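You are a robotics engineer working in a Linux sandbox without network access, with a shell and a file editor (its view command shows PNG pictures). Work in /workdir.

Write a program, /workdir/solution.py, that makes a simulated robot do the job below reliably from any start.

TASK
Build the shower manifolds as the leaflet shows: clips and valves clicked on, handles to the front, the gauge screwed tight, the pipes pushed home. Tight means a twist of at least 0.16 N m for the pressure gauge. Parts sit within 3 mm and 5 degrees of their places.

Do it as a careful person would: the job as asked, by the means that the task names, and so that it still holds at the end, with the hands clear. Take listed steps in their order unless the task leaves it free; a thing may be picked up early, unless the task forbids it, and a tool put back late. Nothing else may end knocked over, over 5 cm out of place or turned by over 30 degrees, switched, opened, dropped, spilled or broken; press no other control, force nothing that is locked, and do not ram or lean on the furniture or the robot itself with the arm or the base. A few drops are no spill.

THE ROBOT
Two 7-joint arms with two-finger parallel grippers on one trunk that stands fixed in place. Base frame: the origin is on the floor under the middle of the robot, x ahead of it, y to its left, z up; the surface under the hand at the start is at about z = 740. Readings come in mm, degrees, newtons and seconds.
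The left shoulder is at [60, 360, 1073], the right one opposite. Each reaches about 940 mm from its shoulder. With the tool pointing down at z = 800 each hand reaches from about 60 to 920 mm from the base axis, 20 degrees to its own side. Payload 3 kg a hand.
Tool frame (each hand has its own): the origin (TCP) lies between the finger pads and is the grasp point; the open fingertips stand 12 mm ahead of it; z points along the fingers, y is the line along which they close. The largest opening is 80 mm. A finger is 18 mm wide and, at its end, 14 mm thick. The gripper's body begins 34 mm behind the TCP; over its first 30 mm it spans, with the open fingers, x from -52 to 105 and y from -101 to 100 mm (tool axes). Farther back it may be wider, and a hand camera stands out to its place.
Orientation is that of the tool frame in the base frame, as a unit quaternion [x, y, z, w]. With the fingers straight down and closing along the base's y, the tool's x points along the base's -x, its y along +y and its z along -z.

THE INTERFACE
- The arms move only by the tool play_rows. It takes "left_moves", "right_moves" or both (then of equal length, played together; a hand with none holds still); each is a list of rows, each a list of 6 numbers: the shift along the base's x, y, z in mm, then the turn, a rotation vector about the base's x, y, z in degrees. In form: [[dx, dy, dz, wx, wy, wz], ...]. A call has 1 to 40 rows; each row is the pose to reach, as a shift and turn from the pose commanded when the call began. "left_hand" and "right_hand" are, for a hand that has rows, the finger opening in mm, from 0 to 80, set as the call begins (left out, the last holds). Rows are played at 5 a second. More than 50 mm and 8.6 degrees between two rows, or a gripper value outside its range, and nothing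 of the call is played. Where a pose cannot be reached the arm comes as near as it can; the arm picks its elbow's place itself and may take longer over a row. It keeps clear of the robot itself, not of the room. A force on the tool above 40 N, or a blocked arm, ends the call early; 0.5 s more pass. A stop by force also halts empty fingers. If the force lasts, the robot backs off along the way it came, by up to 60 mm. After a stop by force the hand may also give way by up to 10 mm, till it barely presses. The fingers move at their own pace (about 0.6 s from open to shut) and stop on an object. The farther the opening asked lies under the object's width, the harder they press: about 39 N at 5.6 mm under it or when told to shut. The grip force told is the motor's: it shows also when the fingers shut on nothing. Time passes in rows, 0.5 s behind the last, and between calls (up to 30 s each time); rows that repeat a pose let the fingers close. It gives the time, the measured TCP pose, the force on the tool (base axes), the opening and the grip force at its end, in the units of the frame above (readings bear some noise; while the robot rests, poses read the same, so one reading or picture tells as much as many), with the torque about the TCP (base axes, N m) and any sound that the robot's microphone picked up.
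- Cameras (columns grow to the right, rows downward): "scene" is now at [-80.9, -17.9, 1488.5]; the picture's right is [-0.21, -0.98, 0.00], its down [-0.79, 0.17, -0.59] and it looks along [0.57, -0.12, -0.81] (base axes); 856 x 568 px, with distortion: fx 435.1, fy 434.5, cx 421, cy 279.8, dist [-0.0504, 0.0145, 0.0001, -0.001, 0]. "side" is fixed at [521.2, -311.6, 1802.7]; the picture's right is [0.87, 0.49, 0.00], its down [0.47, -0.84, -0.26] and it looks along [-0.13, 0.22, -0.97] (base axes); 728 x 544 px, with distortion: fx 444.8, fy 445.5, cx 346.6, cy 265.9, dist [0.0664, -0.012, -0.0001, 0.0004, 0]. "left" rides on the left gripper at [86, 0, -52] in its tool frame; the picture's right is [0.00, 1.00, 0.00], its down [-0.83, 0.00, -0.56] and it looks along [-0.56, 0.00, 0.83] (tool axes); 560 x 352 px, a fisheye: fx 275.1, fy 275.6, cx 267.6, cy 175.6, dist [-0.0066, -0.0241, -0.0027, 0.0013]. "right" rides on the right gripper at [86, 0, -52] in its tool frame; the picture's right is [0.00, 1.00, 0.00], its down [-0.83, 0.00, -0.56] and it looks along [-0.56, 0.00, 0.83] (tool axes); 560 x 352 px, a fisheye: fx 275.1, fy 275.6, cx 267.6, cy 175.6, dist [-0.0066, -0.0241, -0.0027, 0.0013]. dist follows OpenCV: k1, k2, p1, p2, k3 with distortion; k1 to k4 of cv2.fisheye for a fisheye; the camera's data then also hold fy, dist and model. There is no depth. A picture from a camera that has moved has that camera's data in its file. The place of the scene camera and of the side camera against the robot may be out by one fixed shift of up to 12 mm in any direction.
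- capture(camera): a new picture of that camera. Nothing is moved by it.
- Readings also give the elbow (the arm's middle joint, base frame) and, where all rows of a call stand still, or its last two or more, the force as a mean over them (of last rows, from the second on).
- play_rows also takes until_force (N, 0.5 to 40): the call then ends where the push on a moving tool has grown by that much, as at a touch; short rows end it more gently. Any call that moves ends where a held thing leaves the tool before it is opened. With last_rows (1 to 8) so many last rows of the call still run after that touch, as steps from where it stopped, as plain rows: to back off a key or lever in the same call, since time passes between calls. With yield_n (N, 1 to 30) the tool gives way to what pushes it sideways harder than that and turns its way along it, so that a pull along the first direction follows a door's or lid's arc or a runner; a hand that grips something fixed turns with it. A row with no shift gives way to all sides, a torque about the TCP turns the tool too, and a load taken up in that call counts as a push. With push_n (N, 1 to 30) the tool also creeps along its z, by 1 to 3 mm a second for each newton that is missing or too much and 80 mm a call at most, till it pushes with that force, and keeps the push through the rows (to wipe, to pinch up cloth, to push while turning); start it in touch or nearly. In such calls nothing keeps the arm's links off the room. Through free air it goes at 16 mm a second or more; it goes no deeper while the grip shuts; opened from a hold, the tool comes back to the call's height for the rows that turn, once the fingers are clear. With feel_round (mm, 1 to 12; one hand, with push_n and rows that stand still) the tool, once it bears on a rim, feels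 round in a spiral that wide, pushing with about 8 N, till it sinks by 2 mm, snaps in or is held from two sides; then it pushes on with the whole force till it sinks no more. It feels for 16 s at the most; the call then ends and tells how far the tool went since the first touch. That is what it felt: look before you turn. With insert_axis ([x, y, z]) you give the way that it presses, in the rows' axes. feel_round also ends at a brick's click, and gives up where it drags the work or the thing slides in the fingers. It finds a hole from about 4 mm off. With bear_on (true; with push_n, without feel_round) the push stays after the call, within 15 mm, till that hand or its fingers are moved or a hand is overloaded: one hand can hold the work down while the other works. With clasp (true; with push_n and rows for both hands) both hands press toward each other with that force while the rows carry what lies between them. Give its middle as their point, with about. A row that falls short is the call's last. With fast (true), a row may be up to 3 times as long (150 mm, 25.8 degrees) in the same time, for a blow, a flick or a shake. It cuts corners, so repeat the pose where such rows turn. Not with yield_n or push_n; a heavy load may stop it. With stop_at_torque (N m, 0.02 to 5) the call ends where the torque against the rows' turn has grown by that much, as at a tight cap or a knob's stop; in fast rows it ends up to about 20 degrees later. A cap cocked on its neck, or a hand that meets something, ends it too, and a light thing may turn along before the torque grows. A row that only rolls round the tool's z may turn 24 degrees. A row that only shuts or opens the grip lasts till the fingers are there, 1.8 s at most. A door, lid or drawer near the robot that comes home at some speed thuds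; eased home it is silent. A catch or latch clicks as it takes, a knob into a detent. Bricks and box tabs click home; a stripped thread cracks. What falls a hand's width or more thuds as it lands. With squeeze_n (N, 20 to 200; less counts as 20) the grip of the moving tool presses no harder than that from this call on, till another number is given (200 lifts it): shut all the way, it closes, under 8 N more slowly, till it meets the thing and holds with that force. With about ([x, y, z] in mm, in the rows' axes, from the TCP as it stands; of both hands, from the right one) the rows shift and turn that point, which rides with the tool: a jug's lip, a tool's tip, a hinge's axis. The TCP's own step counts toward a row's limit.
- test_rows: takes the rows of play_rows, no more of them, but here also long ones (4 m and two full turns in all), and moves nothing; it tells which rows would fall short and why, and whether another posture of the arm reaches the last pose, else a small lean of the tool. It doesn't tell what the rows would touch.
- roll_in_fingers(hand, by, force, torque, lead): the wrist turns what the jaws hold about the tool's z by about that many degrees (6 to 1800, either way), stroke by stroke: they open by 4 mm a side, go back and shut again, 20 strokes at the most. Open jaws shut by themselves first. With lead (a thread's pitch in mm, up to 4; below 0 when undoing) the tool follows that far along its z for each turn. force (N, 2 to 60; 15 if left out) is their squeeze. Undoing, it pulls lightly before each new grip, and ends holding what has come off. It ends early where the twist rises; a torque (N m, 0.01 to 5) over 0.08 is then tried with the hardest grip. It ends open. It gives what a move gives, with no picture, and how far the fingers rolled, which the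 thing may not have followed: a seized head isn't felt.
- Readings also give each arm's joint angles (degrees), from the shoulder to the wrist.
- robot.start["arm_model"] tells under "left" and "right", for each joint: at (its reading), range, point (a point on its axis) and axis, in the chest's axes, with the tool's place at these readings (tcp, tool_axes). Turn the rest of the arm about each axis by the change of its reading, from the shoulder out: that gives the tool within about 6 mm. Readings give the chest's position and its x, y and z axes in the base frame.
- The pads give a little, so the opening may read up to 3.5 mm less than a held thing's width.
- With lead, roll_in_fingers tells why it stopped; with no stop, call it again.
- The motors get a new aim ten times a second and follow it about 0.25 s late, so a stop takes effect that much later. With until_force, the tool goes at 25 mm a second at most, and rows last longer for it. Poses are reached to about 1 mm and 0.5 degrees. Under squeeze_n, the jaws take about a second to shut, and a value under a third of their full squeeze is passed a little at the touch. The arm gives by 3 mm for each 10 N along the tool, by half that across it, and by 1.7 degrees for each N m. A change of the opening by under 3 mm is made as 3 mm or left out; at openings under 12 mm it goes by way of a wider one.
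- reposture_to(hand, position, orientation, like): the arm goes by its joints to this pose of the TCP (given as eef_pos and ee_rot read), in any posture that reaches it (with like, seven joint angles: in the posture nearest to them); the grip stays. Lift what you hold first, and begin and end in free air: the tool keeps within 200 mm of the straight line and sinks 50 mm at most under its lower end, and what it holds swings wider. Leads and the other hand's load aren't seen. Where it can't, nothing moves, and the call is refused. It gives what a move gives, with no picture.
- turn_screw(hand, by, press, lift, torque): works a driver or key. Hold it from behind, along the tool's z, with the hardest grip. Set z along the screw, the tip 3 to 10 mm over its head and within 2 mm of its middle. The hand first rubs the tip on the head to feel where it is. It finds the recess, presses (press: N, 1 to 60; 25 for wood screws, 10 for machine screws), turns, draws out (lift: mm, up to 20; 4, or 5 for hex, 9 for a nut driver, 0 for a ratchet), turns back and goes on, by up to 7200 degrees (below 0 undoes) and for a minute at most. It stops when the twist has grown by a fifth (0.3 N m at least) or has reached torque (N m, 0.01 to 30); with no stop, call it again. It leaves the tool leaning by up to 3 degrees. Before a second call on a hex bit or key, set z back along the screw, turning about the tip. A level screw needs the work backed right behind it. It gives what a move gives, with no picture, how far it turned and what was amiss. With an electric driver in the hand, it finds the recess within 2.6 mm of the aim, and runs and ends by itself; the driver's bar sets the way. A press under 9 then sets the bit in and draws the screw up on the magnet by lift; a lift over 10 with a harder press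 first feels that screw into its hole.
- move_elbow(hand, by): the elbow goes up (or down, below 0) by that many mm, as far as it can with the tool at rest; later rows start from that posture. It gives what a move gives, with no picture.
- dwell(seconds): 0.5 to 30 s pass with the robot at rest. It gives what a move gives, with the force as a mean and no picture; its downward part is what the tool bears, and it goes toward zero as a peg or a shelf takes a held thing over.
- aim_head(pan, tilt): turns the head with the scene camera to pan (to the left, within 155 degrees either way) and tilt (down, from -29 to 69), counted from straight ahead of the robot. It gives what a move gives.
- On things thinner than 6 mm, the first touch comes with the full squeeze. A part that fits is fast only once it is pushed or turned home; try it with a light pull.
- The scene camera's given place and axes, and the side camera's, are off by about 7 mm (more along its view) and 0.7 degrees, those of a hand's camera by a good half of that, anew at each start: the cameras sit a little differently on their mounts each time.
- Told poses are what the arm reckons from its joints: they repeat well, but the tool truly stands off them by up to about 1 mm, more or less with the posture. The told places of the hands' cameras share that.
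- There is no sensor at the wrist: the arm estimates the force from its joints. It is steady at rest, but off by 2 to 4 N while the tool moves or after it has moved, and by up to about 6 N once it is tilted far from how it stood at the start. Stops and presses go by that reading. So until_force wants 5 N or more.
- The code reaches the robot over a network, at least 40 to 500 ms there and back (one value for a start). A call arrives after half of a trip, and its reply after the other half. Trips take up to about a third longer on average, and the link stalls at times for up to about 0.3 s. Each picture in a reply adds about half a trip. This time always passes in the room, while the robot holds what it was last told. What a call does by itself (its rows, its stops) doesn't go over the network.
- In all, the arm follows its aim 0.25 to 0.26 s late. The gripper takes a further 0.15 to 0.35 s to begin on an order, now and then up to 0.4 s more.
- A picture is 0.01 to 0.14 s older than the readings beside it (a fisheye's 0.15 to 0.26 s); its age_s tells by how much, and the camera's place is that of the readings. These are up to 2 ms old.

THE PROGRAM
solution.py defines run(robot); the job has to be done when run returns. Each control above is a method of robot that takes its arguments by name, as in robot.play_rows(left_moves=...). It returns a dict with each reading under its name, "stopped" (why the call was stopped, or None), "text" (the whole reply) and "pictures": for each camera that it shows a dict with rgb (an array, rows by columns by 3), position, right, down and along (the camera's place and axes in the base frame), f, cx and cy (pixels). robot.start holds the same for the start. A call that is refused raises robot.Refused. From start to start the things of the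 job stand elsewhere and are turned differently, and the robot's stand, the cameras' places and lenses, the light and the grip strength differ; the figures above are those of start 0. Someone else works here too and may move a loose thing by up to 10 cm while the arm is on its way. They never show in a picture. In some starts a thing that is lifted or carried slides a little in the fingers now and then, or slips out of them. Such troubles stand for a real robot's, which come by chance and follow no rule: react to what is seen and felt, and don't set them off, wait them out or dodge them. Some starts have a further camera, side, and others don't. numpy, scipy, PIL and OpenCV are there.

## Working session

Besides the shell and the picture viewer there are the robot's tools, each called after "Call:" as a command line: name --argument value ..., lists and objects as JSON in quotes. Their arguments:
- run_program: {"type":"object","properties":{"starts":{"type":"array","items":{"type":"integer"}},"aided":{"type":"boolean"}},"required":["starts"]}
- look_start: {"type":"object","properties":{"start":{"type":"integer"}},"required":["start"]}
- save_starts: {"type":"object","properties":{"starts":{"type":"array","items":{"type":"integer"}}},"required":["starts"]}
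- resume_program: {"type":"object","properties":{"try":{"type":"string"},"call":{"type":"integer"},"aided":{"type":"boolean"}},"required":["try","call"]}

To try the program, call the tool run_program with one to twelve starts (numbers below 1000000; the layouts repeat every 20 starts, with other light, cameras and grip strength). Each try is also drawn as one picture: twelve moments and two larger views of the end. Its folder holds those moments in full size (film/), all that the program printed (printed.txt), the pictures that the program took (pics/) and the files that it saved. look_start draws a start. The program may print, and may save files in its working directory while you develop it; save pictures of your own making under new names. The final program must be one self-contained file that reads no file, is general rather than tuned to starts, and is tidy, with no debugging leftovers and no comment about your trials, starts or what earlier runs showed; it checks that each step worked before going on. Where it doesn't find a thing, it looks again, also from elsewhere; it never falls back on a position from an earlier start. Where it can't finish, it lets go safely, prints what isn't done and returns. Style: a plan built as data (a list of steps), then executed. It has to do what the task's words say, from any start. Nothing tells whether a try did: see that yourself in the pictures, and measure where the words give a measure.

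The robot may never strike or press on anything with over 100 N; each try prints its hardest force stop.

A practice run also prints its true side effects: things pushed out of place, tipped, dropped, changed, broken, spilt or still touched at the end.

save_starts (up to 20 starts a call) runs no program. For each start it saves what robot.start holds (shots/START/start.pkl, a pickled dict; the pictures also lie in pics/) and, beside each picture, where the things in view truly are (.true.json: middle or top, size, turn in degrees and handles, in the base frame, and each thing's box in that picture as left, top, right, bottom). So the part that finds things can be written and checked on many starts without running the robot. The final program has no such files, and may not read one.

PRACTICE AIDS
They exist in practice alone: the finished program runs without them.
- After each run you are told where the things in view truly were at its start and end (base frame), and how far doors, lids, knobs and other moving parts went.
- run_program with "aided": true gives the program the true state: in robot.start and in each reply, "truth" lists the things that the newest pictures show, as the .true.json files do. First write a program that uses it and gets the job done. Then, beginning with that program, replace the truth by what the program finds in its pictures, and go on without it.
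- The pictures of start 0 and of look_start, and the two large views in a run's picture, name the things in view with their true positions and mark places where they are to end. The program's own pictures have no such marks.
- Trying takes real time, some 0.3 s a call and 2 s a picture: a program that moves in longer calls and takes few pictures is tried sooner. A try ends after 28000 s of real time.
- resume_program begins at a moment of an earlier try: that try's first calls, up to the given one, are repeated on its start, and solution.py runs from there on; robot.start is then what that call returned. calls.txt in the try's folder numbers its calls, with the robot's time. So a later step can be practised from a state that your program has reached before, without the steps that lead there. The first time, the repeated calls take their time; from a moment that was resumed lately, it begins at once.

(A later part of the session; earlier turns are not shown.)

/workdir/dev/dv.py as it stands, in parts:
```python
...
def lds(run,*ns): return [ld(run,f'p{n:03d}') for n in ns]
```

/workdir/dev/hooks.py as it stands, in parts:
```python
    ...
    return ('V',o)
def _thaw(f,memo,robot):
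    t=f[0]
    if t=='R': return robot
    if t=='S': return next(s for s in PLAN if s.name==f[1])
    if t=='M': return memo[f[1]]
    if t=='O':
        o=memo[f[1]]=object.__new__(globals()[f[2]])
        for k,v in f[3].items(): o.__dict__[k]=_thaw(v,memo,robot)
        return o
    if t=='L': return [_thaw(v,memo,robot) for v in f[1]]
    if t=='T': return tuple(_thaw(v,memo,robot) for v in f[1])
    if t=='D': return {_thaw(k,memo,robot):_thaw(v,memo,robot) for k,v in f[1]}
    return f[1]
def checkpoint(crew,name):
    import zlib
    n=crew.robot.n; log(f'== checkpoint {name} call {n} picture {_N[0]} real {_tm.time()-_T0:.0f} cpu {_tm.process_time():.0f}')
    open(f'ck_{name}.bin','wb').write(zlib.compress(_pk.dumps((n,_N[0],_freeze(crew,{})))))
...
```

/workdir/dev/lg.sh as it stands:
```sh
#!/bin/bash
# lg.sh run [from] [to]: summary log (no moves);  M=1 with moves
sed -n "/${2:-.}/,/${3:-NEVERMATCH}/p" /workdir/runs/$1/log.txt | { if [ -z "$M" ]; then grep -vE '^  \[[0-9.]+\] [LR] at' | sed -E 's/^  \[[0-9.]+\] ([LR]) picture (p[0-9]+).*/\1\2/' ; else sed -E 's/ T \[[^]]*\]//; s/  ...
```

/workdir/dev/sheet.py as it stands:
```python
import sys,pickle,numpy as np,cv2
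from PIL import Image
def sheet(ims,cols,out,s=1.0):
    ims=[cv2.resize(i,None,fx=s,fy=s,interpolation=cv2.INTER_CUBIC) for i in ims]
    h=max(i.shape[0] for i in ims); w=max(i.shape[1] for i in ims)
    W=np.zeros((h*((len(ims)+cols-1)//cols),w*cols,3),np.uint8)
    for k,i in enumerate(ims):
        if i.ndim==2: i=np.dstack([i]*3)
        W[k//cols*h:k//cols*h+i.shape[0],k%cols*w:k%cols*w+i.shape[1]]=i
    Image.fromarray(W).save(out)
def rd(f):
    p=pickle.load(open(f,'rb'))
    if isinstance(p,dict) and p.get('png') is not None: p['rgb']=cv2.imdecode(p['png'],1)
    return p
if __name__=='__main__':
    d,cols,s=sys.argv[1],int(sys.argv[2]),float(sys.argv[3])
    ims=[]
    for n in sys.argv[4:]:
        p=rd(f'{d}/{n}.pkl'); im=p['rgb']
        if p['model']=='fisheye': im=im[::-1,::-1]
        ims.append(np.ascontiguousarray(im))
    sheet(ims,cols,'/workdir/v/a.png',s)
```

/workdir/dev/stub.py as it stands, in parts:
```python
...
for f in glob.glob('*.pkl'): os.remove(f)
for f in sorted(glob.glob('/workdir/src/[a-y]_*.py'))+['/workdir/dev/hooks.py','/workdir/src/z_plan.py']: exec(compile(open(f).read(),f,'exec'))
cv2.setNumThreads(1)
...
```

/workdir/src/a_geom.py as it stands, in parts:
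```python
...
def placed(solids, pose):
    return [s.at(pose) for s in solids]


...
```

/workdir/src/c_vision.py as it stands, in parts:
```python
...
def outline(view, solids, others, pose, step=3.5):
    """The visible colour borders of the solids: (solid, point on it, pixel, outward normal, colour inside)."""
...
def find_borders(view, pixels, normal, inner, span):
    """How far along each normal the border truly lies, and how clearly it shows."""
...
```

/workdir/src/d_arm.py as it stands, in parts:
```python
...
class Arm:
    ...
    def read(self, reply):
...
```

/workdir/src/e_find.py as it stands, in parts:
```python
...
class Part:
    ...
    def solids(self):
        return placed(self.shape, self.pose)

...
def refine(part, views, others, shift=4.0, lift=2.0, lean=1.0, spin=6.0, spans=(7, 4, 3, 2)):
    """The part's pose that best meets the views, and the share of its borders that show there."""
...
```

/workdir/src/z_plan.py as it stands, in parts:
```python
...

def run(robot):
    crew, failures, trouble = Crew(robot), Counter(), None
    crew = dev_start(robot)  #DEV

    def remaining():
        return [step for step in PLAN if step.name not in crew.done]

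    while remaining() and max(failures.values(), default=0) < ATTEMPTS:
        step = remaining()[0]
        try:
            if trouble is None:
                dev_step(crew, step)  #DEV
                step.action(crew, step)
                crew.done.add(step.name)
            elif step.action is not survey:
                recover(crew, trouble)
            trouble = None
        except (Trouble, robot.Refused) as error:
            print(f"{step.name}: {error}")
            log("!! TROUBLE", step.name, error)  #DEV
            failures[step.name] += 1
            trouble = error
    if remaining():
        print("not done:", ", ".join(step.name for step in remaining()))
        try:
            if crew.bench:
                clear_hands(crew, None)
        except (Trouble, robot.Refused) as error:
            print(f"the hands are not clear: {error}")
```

```bash
cd /workdir && dev/lg.sh 014_start35 | head -90; python3 dev/sheet.py runs/014_start35 2 1.6 p014 p015 p016 p026 p027 p030
```

```text
== checkpoint 1 call 0 picture 0 real 0 cpu 0
## survey
Rp001 Rp002 Rp003 Rp004 Rp005  calibrate right 0.96 [551.2 -59.8 746.2] [0 0.1 0.1] [2.4 0.7 -4.2] [0.6 0.6 -0.3] [0 0 0 0 0 0 0 0 0 0 0 0 0 0 0]
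 calibrate right 0.98 [551.2 -59.8 746.2] [0.1 0.1 0.1] [2.4 0.7 -4.2] [0.6 0.6 -0.3] [0.1 0.2 0.1 0 0 0 0 -0.1 0 0 -0.1 -0.1 -0.1 0 0]
Rp006 Rp007 Rp008  tray right [532.8 -385.8 752.2] 2.0 0.63
Lp009 Lp010 Lp011 Lp012 Lp013  calibrate left 0.97 [548.1 -60.5 747] [0.1 0.1 0.1] [0.1 1.7 3.4] [-0.3 0.3 -0.3] [0 0 0 0 0 0 0 0 0 0 0 0 0 0 0]
 calibrate left 0.98 [548.1 -60.6 747] [0.1 0.1 0.1] [0.2 1.7 3.4] [-0.3 0.3 -0.3] [-0.1 -0.1 0 -0.1 0.1 0 0 0 0 0.3 0 -0.1 -0.1 0.1 0.1]
Lp014 Lp015 Lp016  tray left [535.6 250.2 752.2] -2.0 0.75
Lp017 Lp018 Lp019  found blue pipe [574.6 -308.1 797.1] [0 0 1] 0.98
 found gauge [522 -471 782.4] [0 0 1] 0.93
 found blue pipe [577.3 -383.1 797.1] [0 0 1] 1.0
 found red pipe [649.4 -305.5 797.1] [0 0 1] 0.99
 found red pipe [651.9 -380.2 797.4] [0 0 1] 0.98
 found blue valve [420.1 -314.3 783.7] [0 0 1] 0.9
 found red valve [499.8 -311.1 783.4] [0 0 1] 0.9
 found blue pipe [580.3 -457.7 797.1] [0 0 1] 1.0
 found red valve [502.7 -386.1 783.4] [0 0 1] 0.8
 found blue valve [426.3 -423.3 764.7] [0.3 1 0] 0.81
 found blue valve [425.9 -463.7 783.4] [0 0 1] 0.8
 found red manifold [552.9 327.1 773.9] [0 0 1] 0.81
 found blue manifold [549.7 246.2 773.6] [0 0 1] 0.81
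 found clip [638.5 166.1 759.4] [0 1 0] 0.66
 found clip [432 164.6 760.1] [0 1 0] 0.63
 found clip [571.1 168.2 769.4] [0 0 1] 0.55
 found clip [491.6 171.5 769.4] [0 0 1] 0.47
== checkpoint 2 call 61 picture 19 real 137 cpu 11
## hot manifold
 way mount red manifold 6 left left [552.9 327.1 773.9] [606.2 -59.7 760.2] None
Lp020  pick red manifold 0.84 [0.4 0.3 -0.3] [0 0 -0.1] hold [-14 0 19] [0 180 0] 0
Lp021  grip 0.5 [0.4 0 -0.1] [0 -0.1 0]
 loose 0.52 [0 0 -0.2] [0 -1 0.1]
 base 0.95 219 [0.4 -0.2 0.1 0]
 touch 0.4
Lp022  base 0.94 332 [0.2 -0.6 0 0]
 sits hot manifold 0.73 [1.3 0.4 -0.8] [0 -0.3 0.2]
== checkpoint 3 call 74 picture 22 real 180 cpu 12
## cold manifold
 way mount blue manifold 6 left left [549.7 246.2 773.6] [496.2 -59.9 760.3] None
Lp023  pick blue manifold 0.81 [0.3 -0.1 -0.2] [0.1 0 -0.1] hold [-14 0 19] [0 180 0] 0
Lp024  grip 0.54 [-0.3 -0.1 0] [0 -0.1 0]
 loose 0.61 [-0.5 0 -0.4] [0 -0.5 0]
 base 0.88 162 [0.3 0.1 0.1 0.1]
 touch 0.2
Lp025  base 0.87 295 [0.2 -0.2 0 0]
 sits cold manifold 0.82 [1.3 0.1 -0.6] [0 -0.4 -0.2]
== checkpoint 4 call 87 picture 25 real 226 cpu 13
## cold left clip
 way mount clip 47 left left [571.1 168.2 769.4] [496 32.1 761.2] None
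Lp026  pick clip 0.4 [0.7 -0.5 -0.3] [0 0.1 -0.6] hold [0 0 28] [-121 121 12.7] 12
!! TROUBLE cold left clip the clip is not where it was
Lp027 Lp028 Lp029  found clip [431.2 164.7 759.9] [0 1 0] 0.87
== checkpoint 5 call 99 picture 29 real 253 cpu 14
## cold left clip
 way mount clip 130 left right [431.2 164.7 759.9] [496 32.1 761.2] [470 12.7 857.5]
Lp030  pick clip 0.75 [0.8 0.9 -0.4] [0.2 -0.1 -0.4] hold [0 5.4 3] [69.3 69.3 -69.3] 5
Lp031  grip 0.25 [-0.2 -0.1 0.1] [0 0 0.1]
 loose 0.48 [15.7 0 -9.3] [0 34 0]
Rp032  meet 0.28 [1.8 0.6 -0.7] [0.1 -0.1 -0.8]
!! TROUBLE cold left clip the right hand does not see the clip in the other
!! TROUBLE cold left clip there is no place to put the clip down
!! TROUBLE cold left clip there is no place to put the clip down
!! TROUBLE cold left clip there is no place to put the clip down
```

View /workdir/v/a.png

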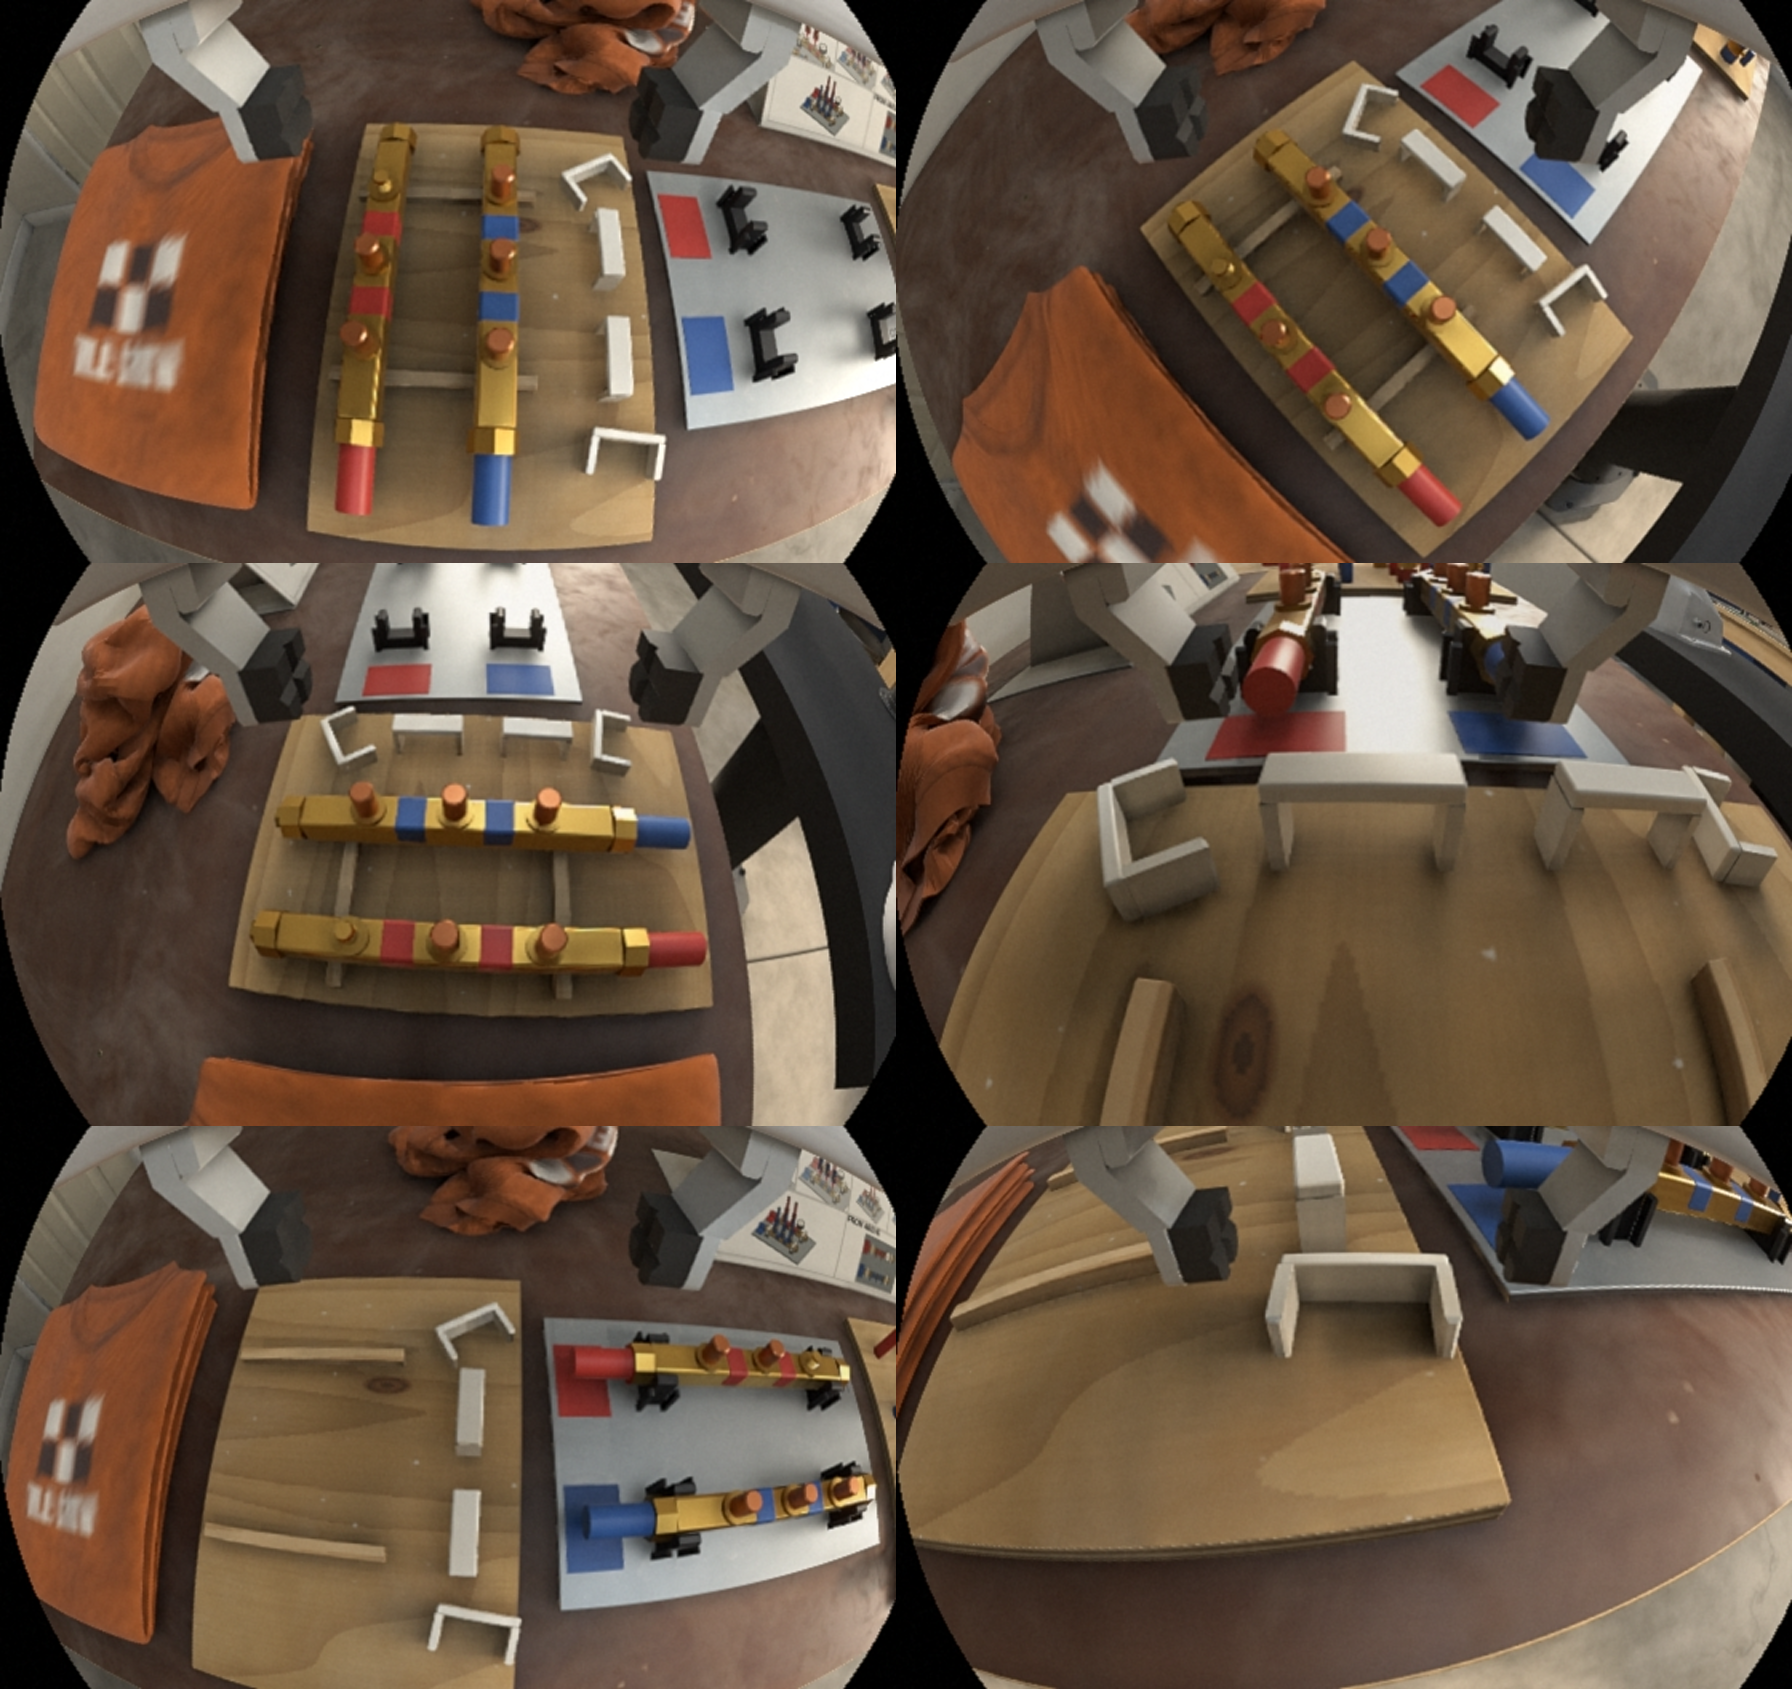

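```bash
cd /workdir && cat >> dev/dv.py <<'EOF'
def ldck(run,n):
    import zlib
    g=globals()
    if '_thaw' not in g:
        src=open('/workdir/dev/hooks.py').read(); i=src.index('def _thaw'); j=src.index('def checkpoint')
        exec(src[i:j],g); z=open('/workdir/src/z_plan.py').read(); exec(z[:z.index('def run(')],g)
    return _thaw(pickle.loads(zlib.decompress(open(f'/workdir/runs/{run}/ck_{n}.bin','rb').read()))[2],{},None)
def diag(v,solids,others=(),size=560,pad=14,g=0.8):
    idx,u,px,n,inner=outline(v,solids,list(others)+v.blockers,v.pose)
    im=(255*(v.rgb/255)**g).astype(np.uint8)
    if len(px)<2: return cv2.resize(im,(size,size*352//560))
    off,w=find_borders(v,px,n,inner,2)
    x0,y0=np.maximum(px.min(0)-pad,0).astype(int); x1,y1=(px.max(0)+pad).astype(int)
    im=im[y0:y1,x0:x1]; s=min(size/im.shape[0],size/im.shape[1])
    im=cv2.resize(im,None,fx=s,fy=s,interpolation=cv2.INTER_CUBIC)
    P=lambda q:tuple((((q-[x0,y0])+0.5)*s*16-8).astype(int))
    for q,nn,o,ww in zip(px,n,off,w):
        c=(255,0,0) if ww<=0.25 else (0,255,0) if abs(o)<1.1 else (255,200,0)
        cv2.circle(im,P(q),28,c,-1,cv2.LINE_AA,4); cv2.line(im,P(q),P(q+o*nn),c,1,cv2.LINE_AA,4)
    return np.ascontiguousarray(im[::-1,::-1])
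EOF
cat > /tmp/t.py <<'EOF'
exec(open('/workdir/dev/dv.py').read())
run='014_start35'
crew=ldck(run,4); b=crew.bench
clips=[p for p in b.loose if p.kind=='clip']
ims=[]
for n,c in ((26,2),(26,3),(14,2),(15,2),(16,2),(14,0),(15,0),(30,1),(27,2)):
    v=lds(run,n)[0]; p=clips[c]
    pose,share=refine(p,[v],b.solids(p),shift=3,lift=0.4,lean=0.4,spin=3)
    print(n,c,share)
    ims.append(diag(v,placed(p.shape,pose),b.solids(p)))
sheet(ims,3,'/workdir/v/a.png')
EOF
python3 /tmp/t.py
```

```text
26 2 0.391304347826087
26 3 0.48598130841121495
14 2 0.8653846153846154
15 2 0.5454545454545454
16 2 0.41509433962264153
14 0 0.6923076923076923
15 0 0.6296296296296297
30 1 0.6962962962962963
27 2 1.0
```

View /workdir/v/a.png

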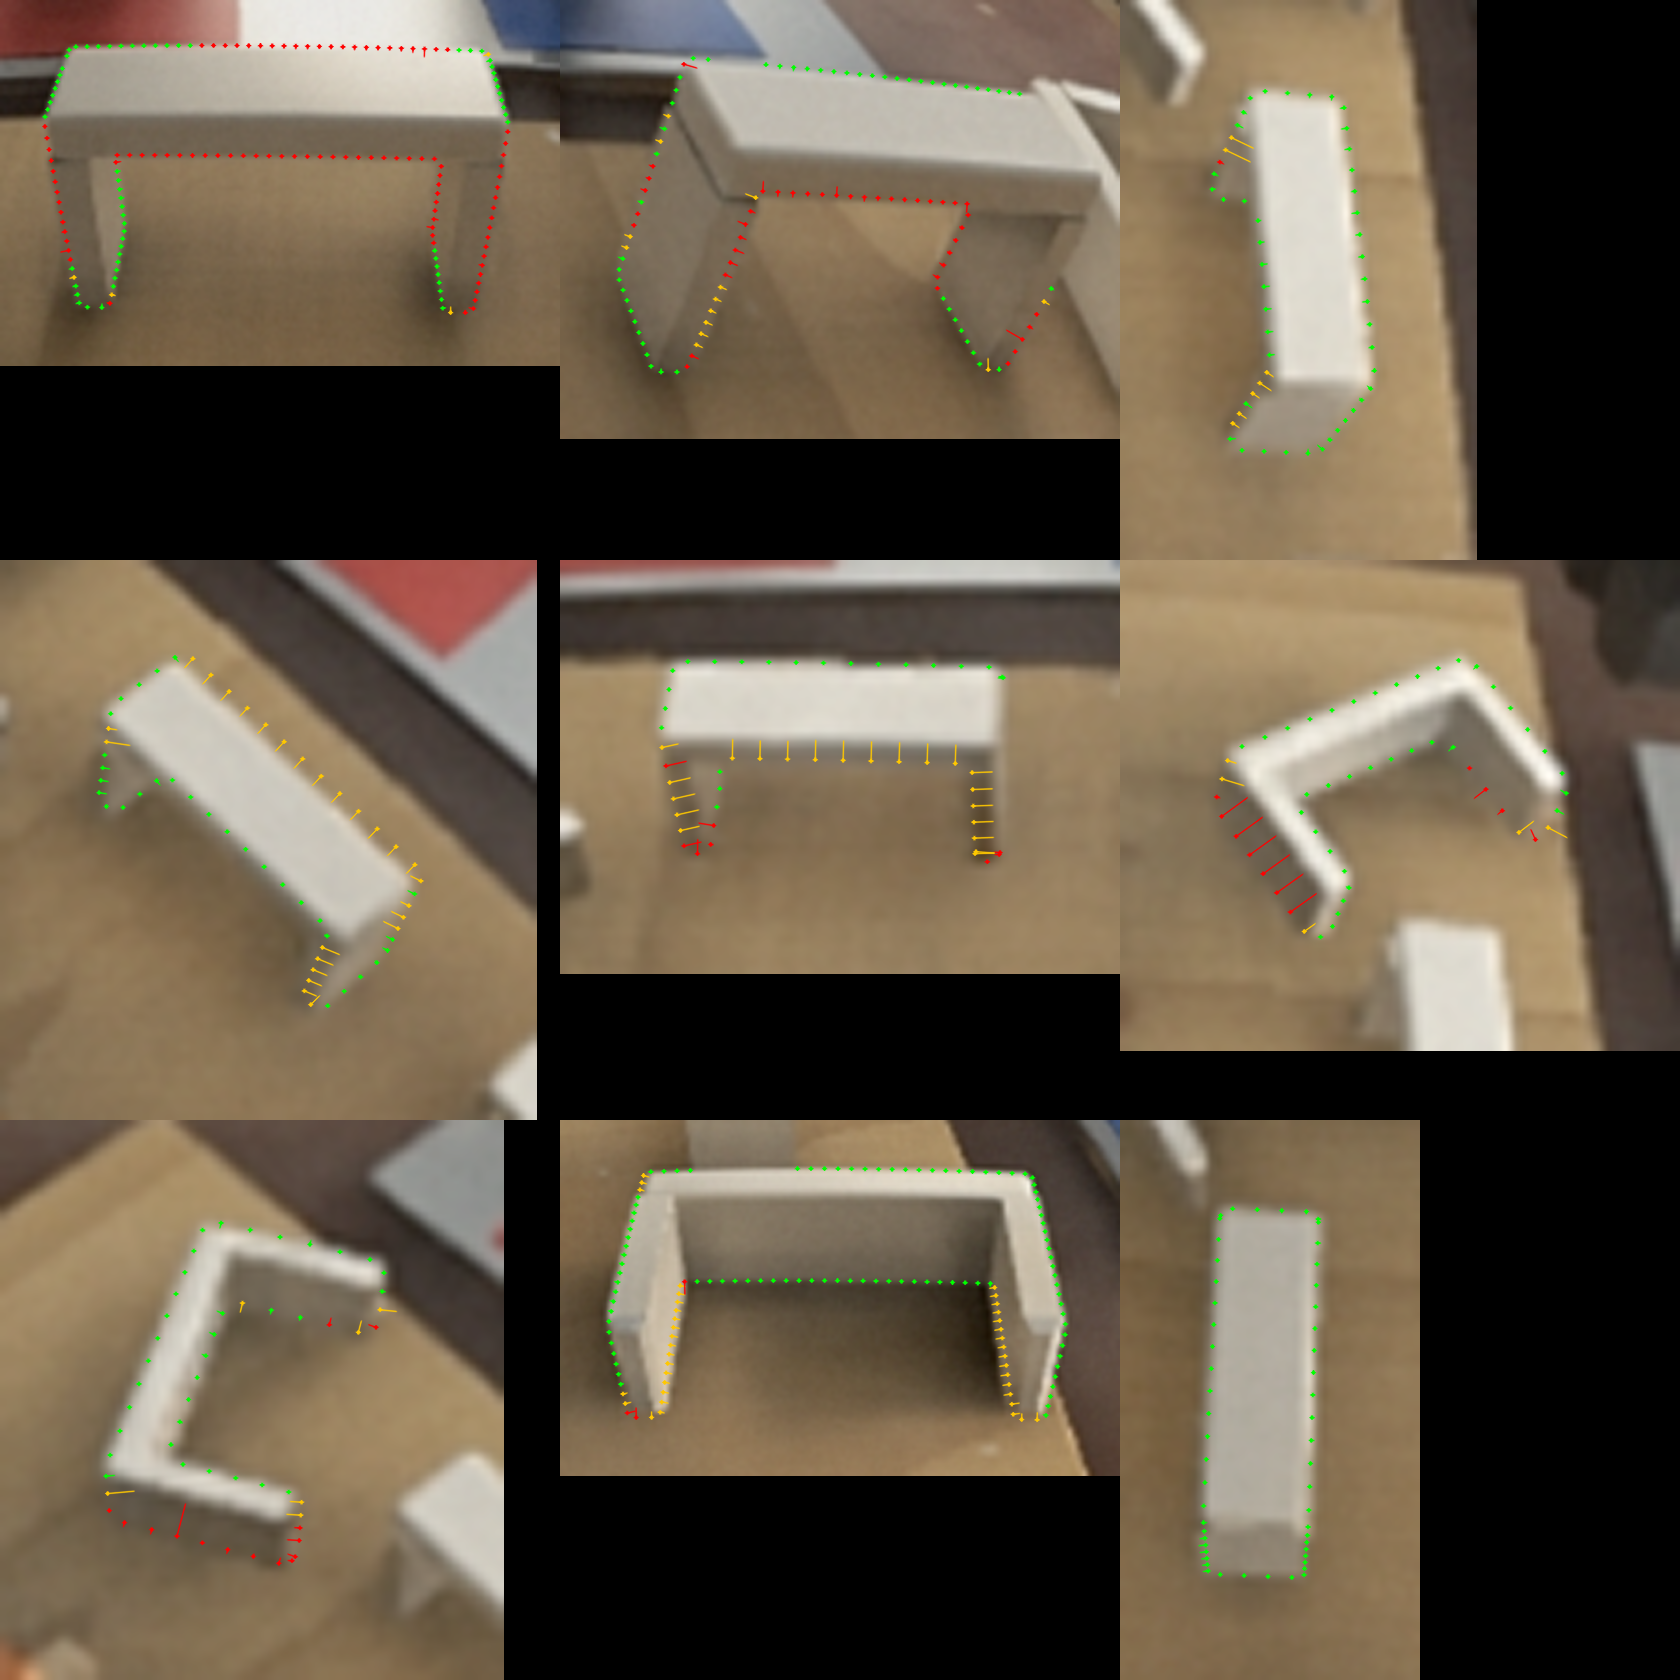

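```bash
cd /workdir && dev/lg.sh 014_start24 'cold left clip' | head -70; cat > /tmp/t.py <<'EOF'
exec(open('/workdir/dev/dv.py').read())
ims=[]
for run,n in (('014_start35',31),('014_start35',32),('014_start24',26),('014_start24',38),('014_start24',39),('014_start24',40),('014_start24',41),('014_start24',42)):
    v=lds(run,n)[0]; ims.append(np.ascontiguousarray(v.rgb.astype(np.uint8)[::-1,::-1][:280,60:500]))
sheet(ims,2,'/workdir/v/a.png',1.7)
EOF
python3 /tmp/t.py
```

```text
## cold left clip
 way mount clip 6 left left [518.9 270.2 769.6] [445 133 761.1] None
Lp026  pick clip 0.52 [0.9 1.6 -0.3] [0 -0.1 -2.5] hold [0 0 28] [127.3 127.3 0] 0
!! TROUBLE cold left clip the clip is not where it was
Lp027 Lp028 Lp029  found clip [598.8 269.4 769.8] [0 0 1] 0.87
== checkpoint 5 call 99 picture 29 real 227 cpu 14
## cold left clip
 way mount clip 7 left left [599.2 269.2 769.6] [445 133 761.1] None
Lp030  pick clip 0.22 [0.5 -1.7 0] [0 0 0.1] hold [0 0 28] [127.3 127.3 0] 0
!! TROUBLE cold left clip the clip is not where it was
Lp031 Lp032 Lp033  gone clip [598.8 269.4 769.8]
 found clip [609.6 324.6 769.8] [0 0 1] 0.93
 found clip [519.1 270.6 769.8] [0 0 1] 0.76
== checkpoint 6 call 111 picture 33 real 252 cpu 15
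## cold left clip
 way mount clip 11 left left [439.1 270.9 768.2] [445 133 761.1] None
Lp034  pick clip 0.55 [0.6 0.7 0] [0 0.1 -0.2] hold [0 0 28] [127.3 127.3 0] 0
!! TROUBLE cold left clip the clip is not where it was
Lp035 Lp036 Lp037  found clip [519.6 270.2 767.6] [0 0 1] 0.96
== checkpoint 7 call 123 picture 37 real 276 cpu 16
## cold left clip
 way mount clip 13 left left [519.6 270.2 767.6] [445 133 761.1] None
Lp038  pick clip 0.75 [-0.1 1.8 0] [0 0 -0.2] hold [0 0 28] [127.3 127.3 0] 0
Lp039  grip 0.09 [0.4 0 0.5] [0 0 0]
 loose 0.35 [-17.3 -0.1 31.1] [0 -2.4 -0.1]
 base 0.9 611 [0.6 0.1 0.1 -0.1]
Lp040  grip 0.3 [-0.2 -0.1 0.1] [0 0 0]
 loose 0.3 [-5.8 0.1 0.8] [0 -10.6 0]
 base 0.89 590 [0.6 0.1 0.1 -0.1]
 touch -4.5
 pushed -17.8 0
Lp041  base 0.85 582 [0.6 0.2 0.1 -0.1]
 sits cold left clip 0.24 [-5.2 -0.3 -1.9] [0 -0.5 -0.3]
Lp042 Lp043  base 0.9 1071 [0.2 -0.1 0.2 -0.2]
 sits cold left clip 0.2 [-0.1 -0.5 -0.9] [0.1 0 2.7]
!! TROUBLE cold left clip the cold left clip does not sit in its place
Lp044 Lp045 Lp046  gone clip [519.1 270.6 769.8]
 found clip [371.4 275.8 759.7] [0 1 0] 0.97
 found clip [439.1 272.5 769.4] [0 0 1] 0.99
== checkpoint 8 call 155 picture 46 real 364 cpu 19
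## cold left clip
 way mount clip 13 left left [439.1 272.5 769.4] [445 133 761.1] None
Lp047  pick clip 0.88 [-0.1 0.1 -0.3] [-0.2 0.1 -0.2] hold [0 0 28] [127.3 127.3 0] 0
Lp048  grip 0.14 [0.2 0 0.1] [0 -0.1 0]
 loose 0.36 [-19.6 -0.1 32] [0 -3.1 -0.1]
 base 0.85 633 [0.6 0.1 0 -0.1]
Lp049  grip 0.3 [-0.1 -0.1 0.1] [0.1 0 0]
 loose 0.49 [-35.3 -0.1 -26.6] [0 -50.6 0.1]
 base 0.86 572 [0.4 -0.1 -0.2 -0.1]
!! TROUBLE cold left clip the clip has slid too far in the fingers
```

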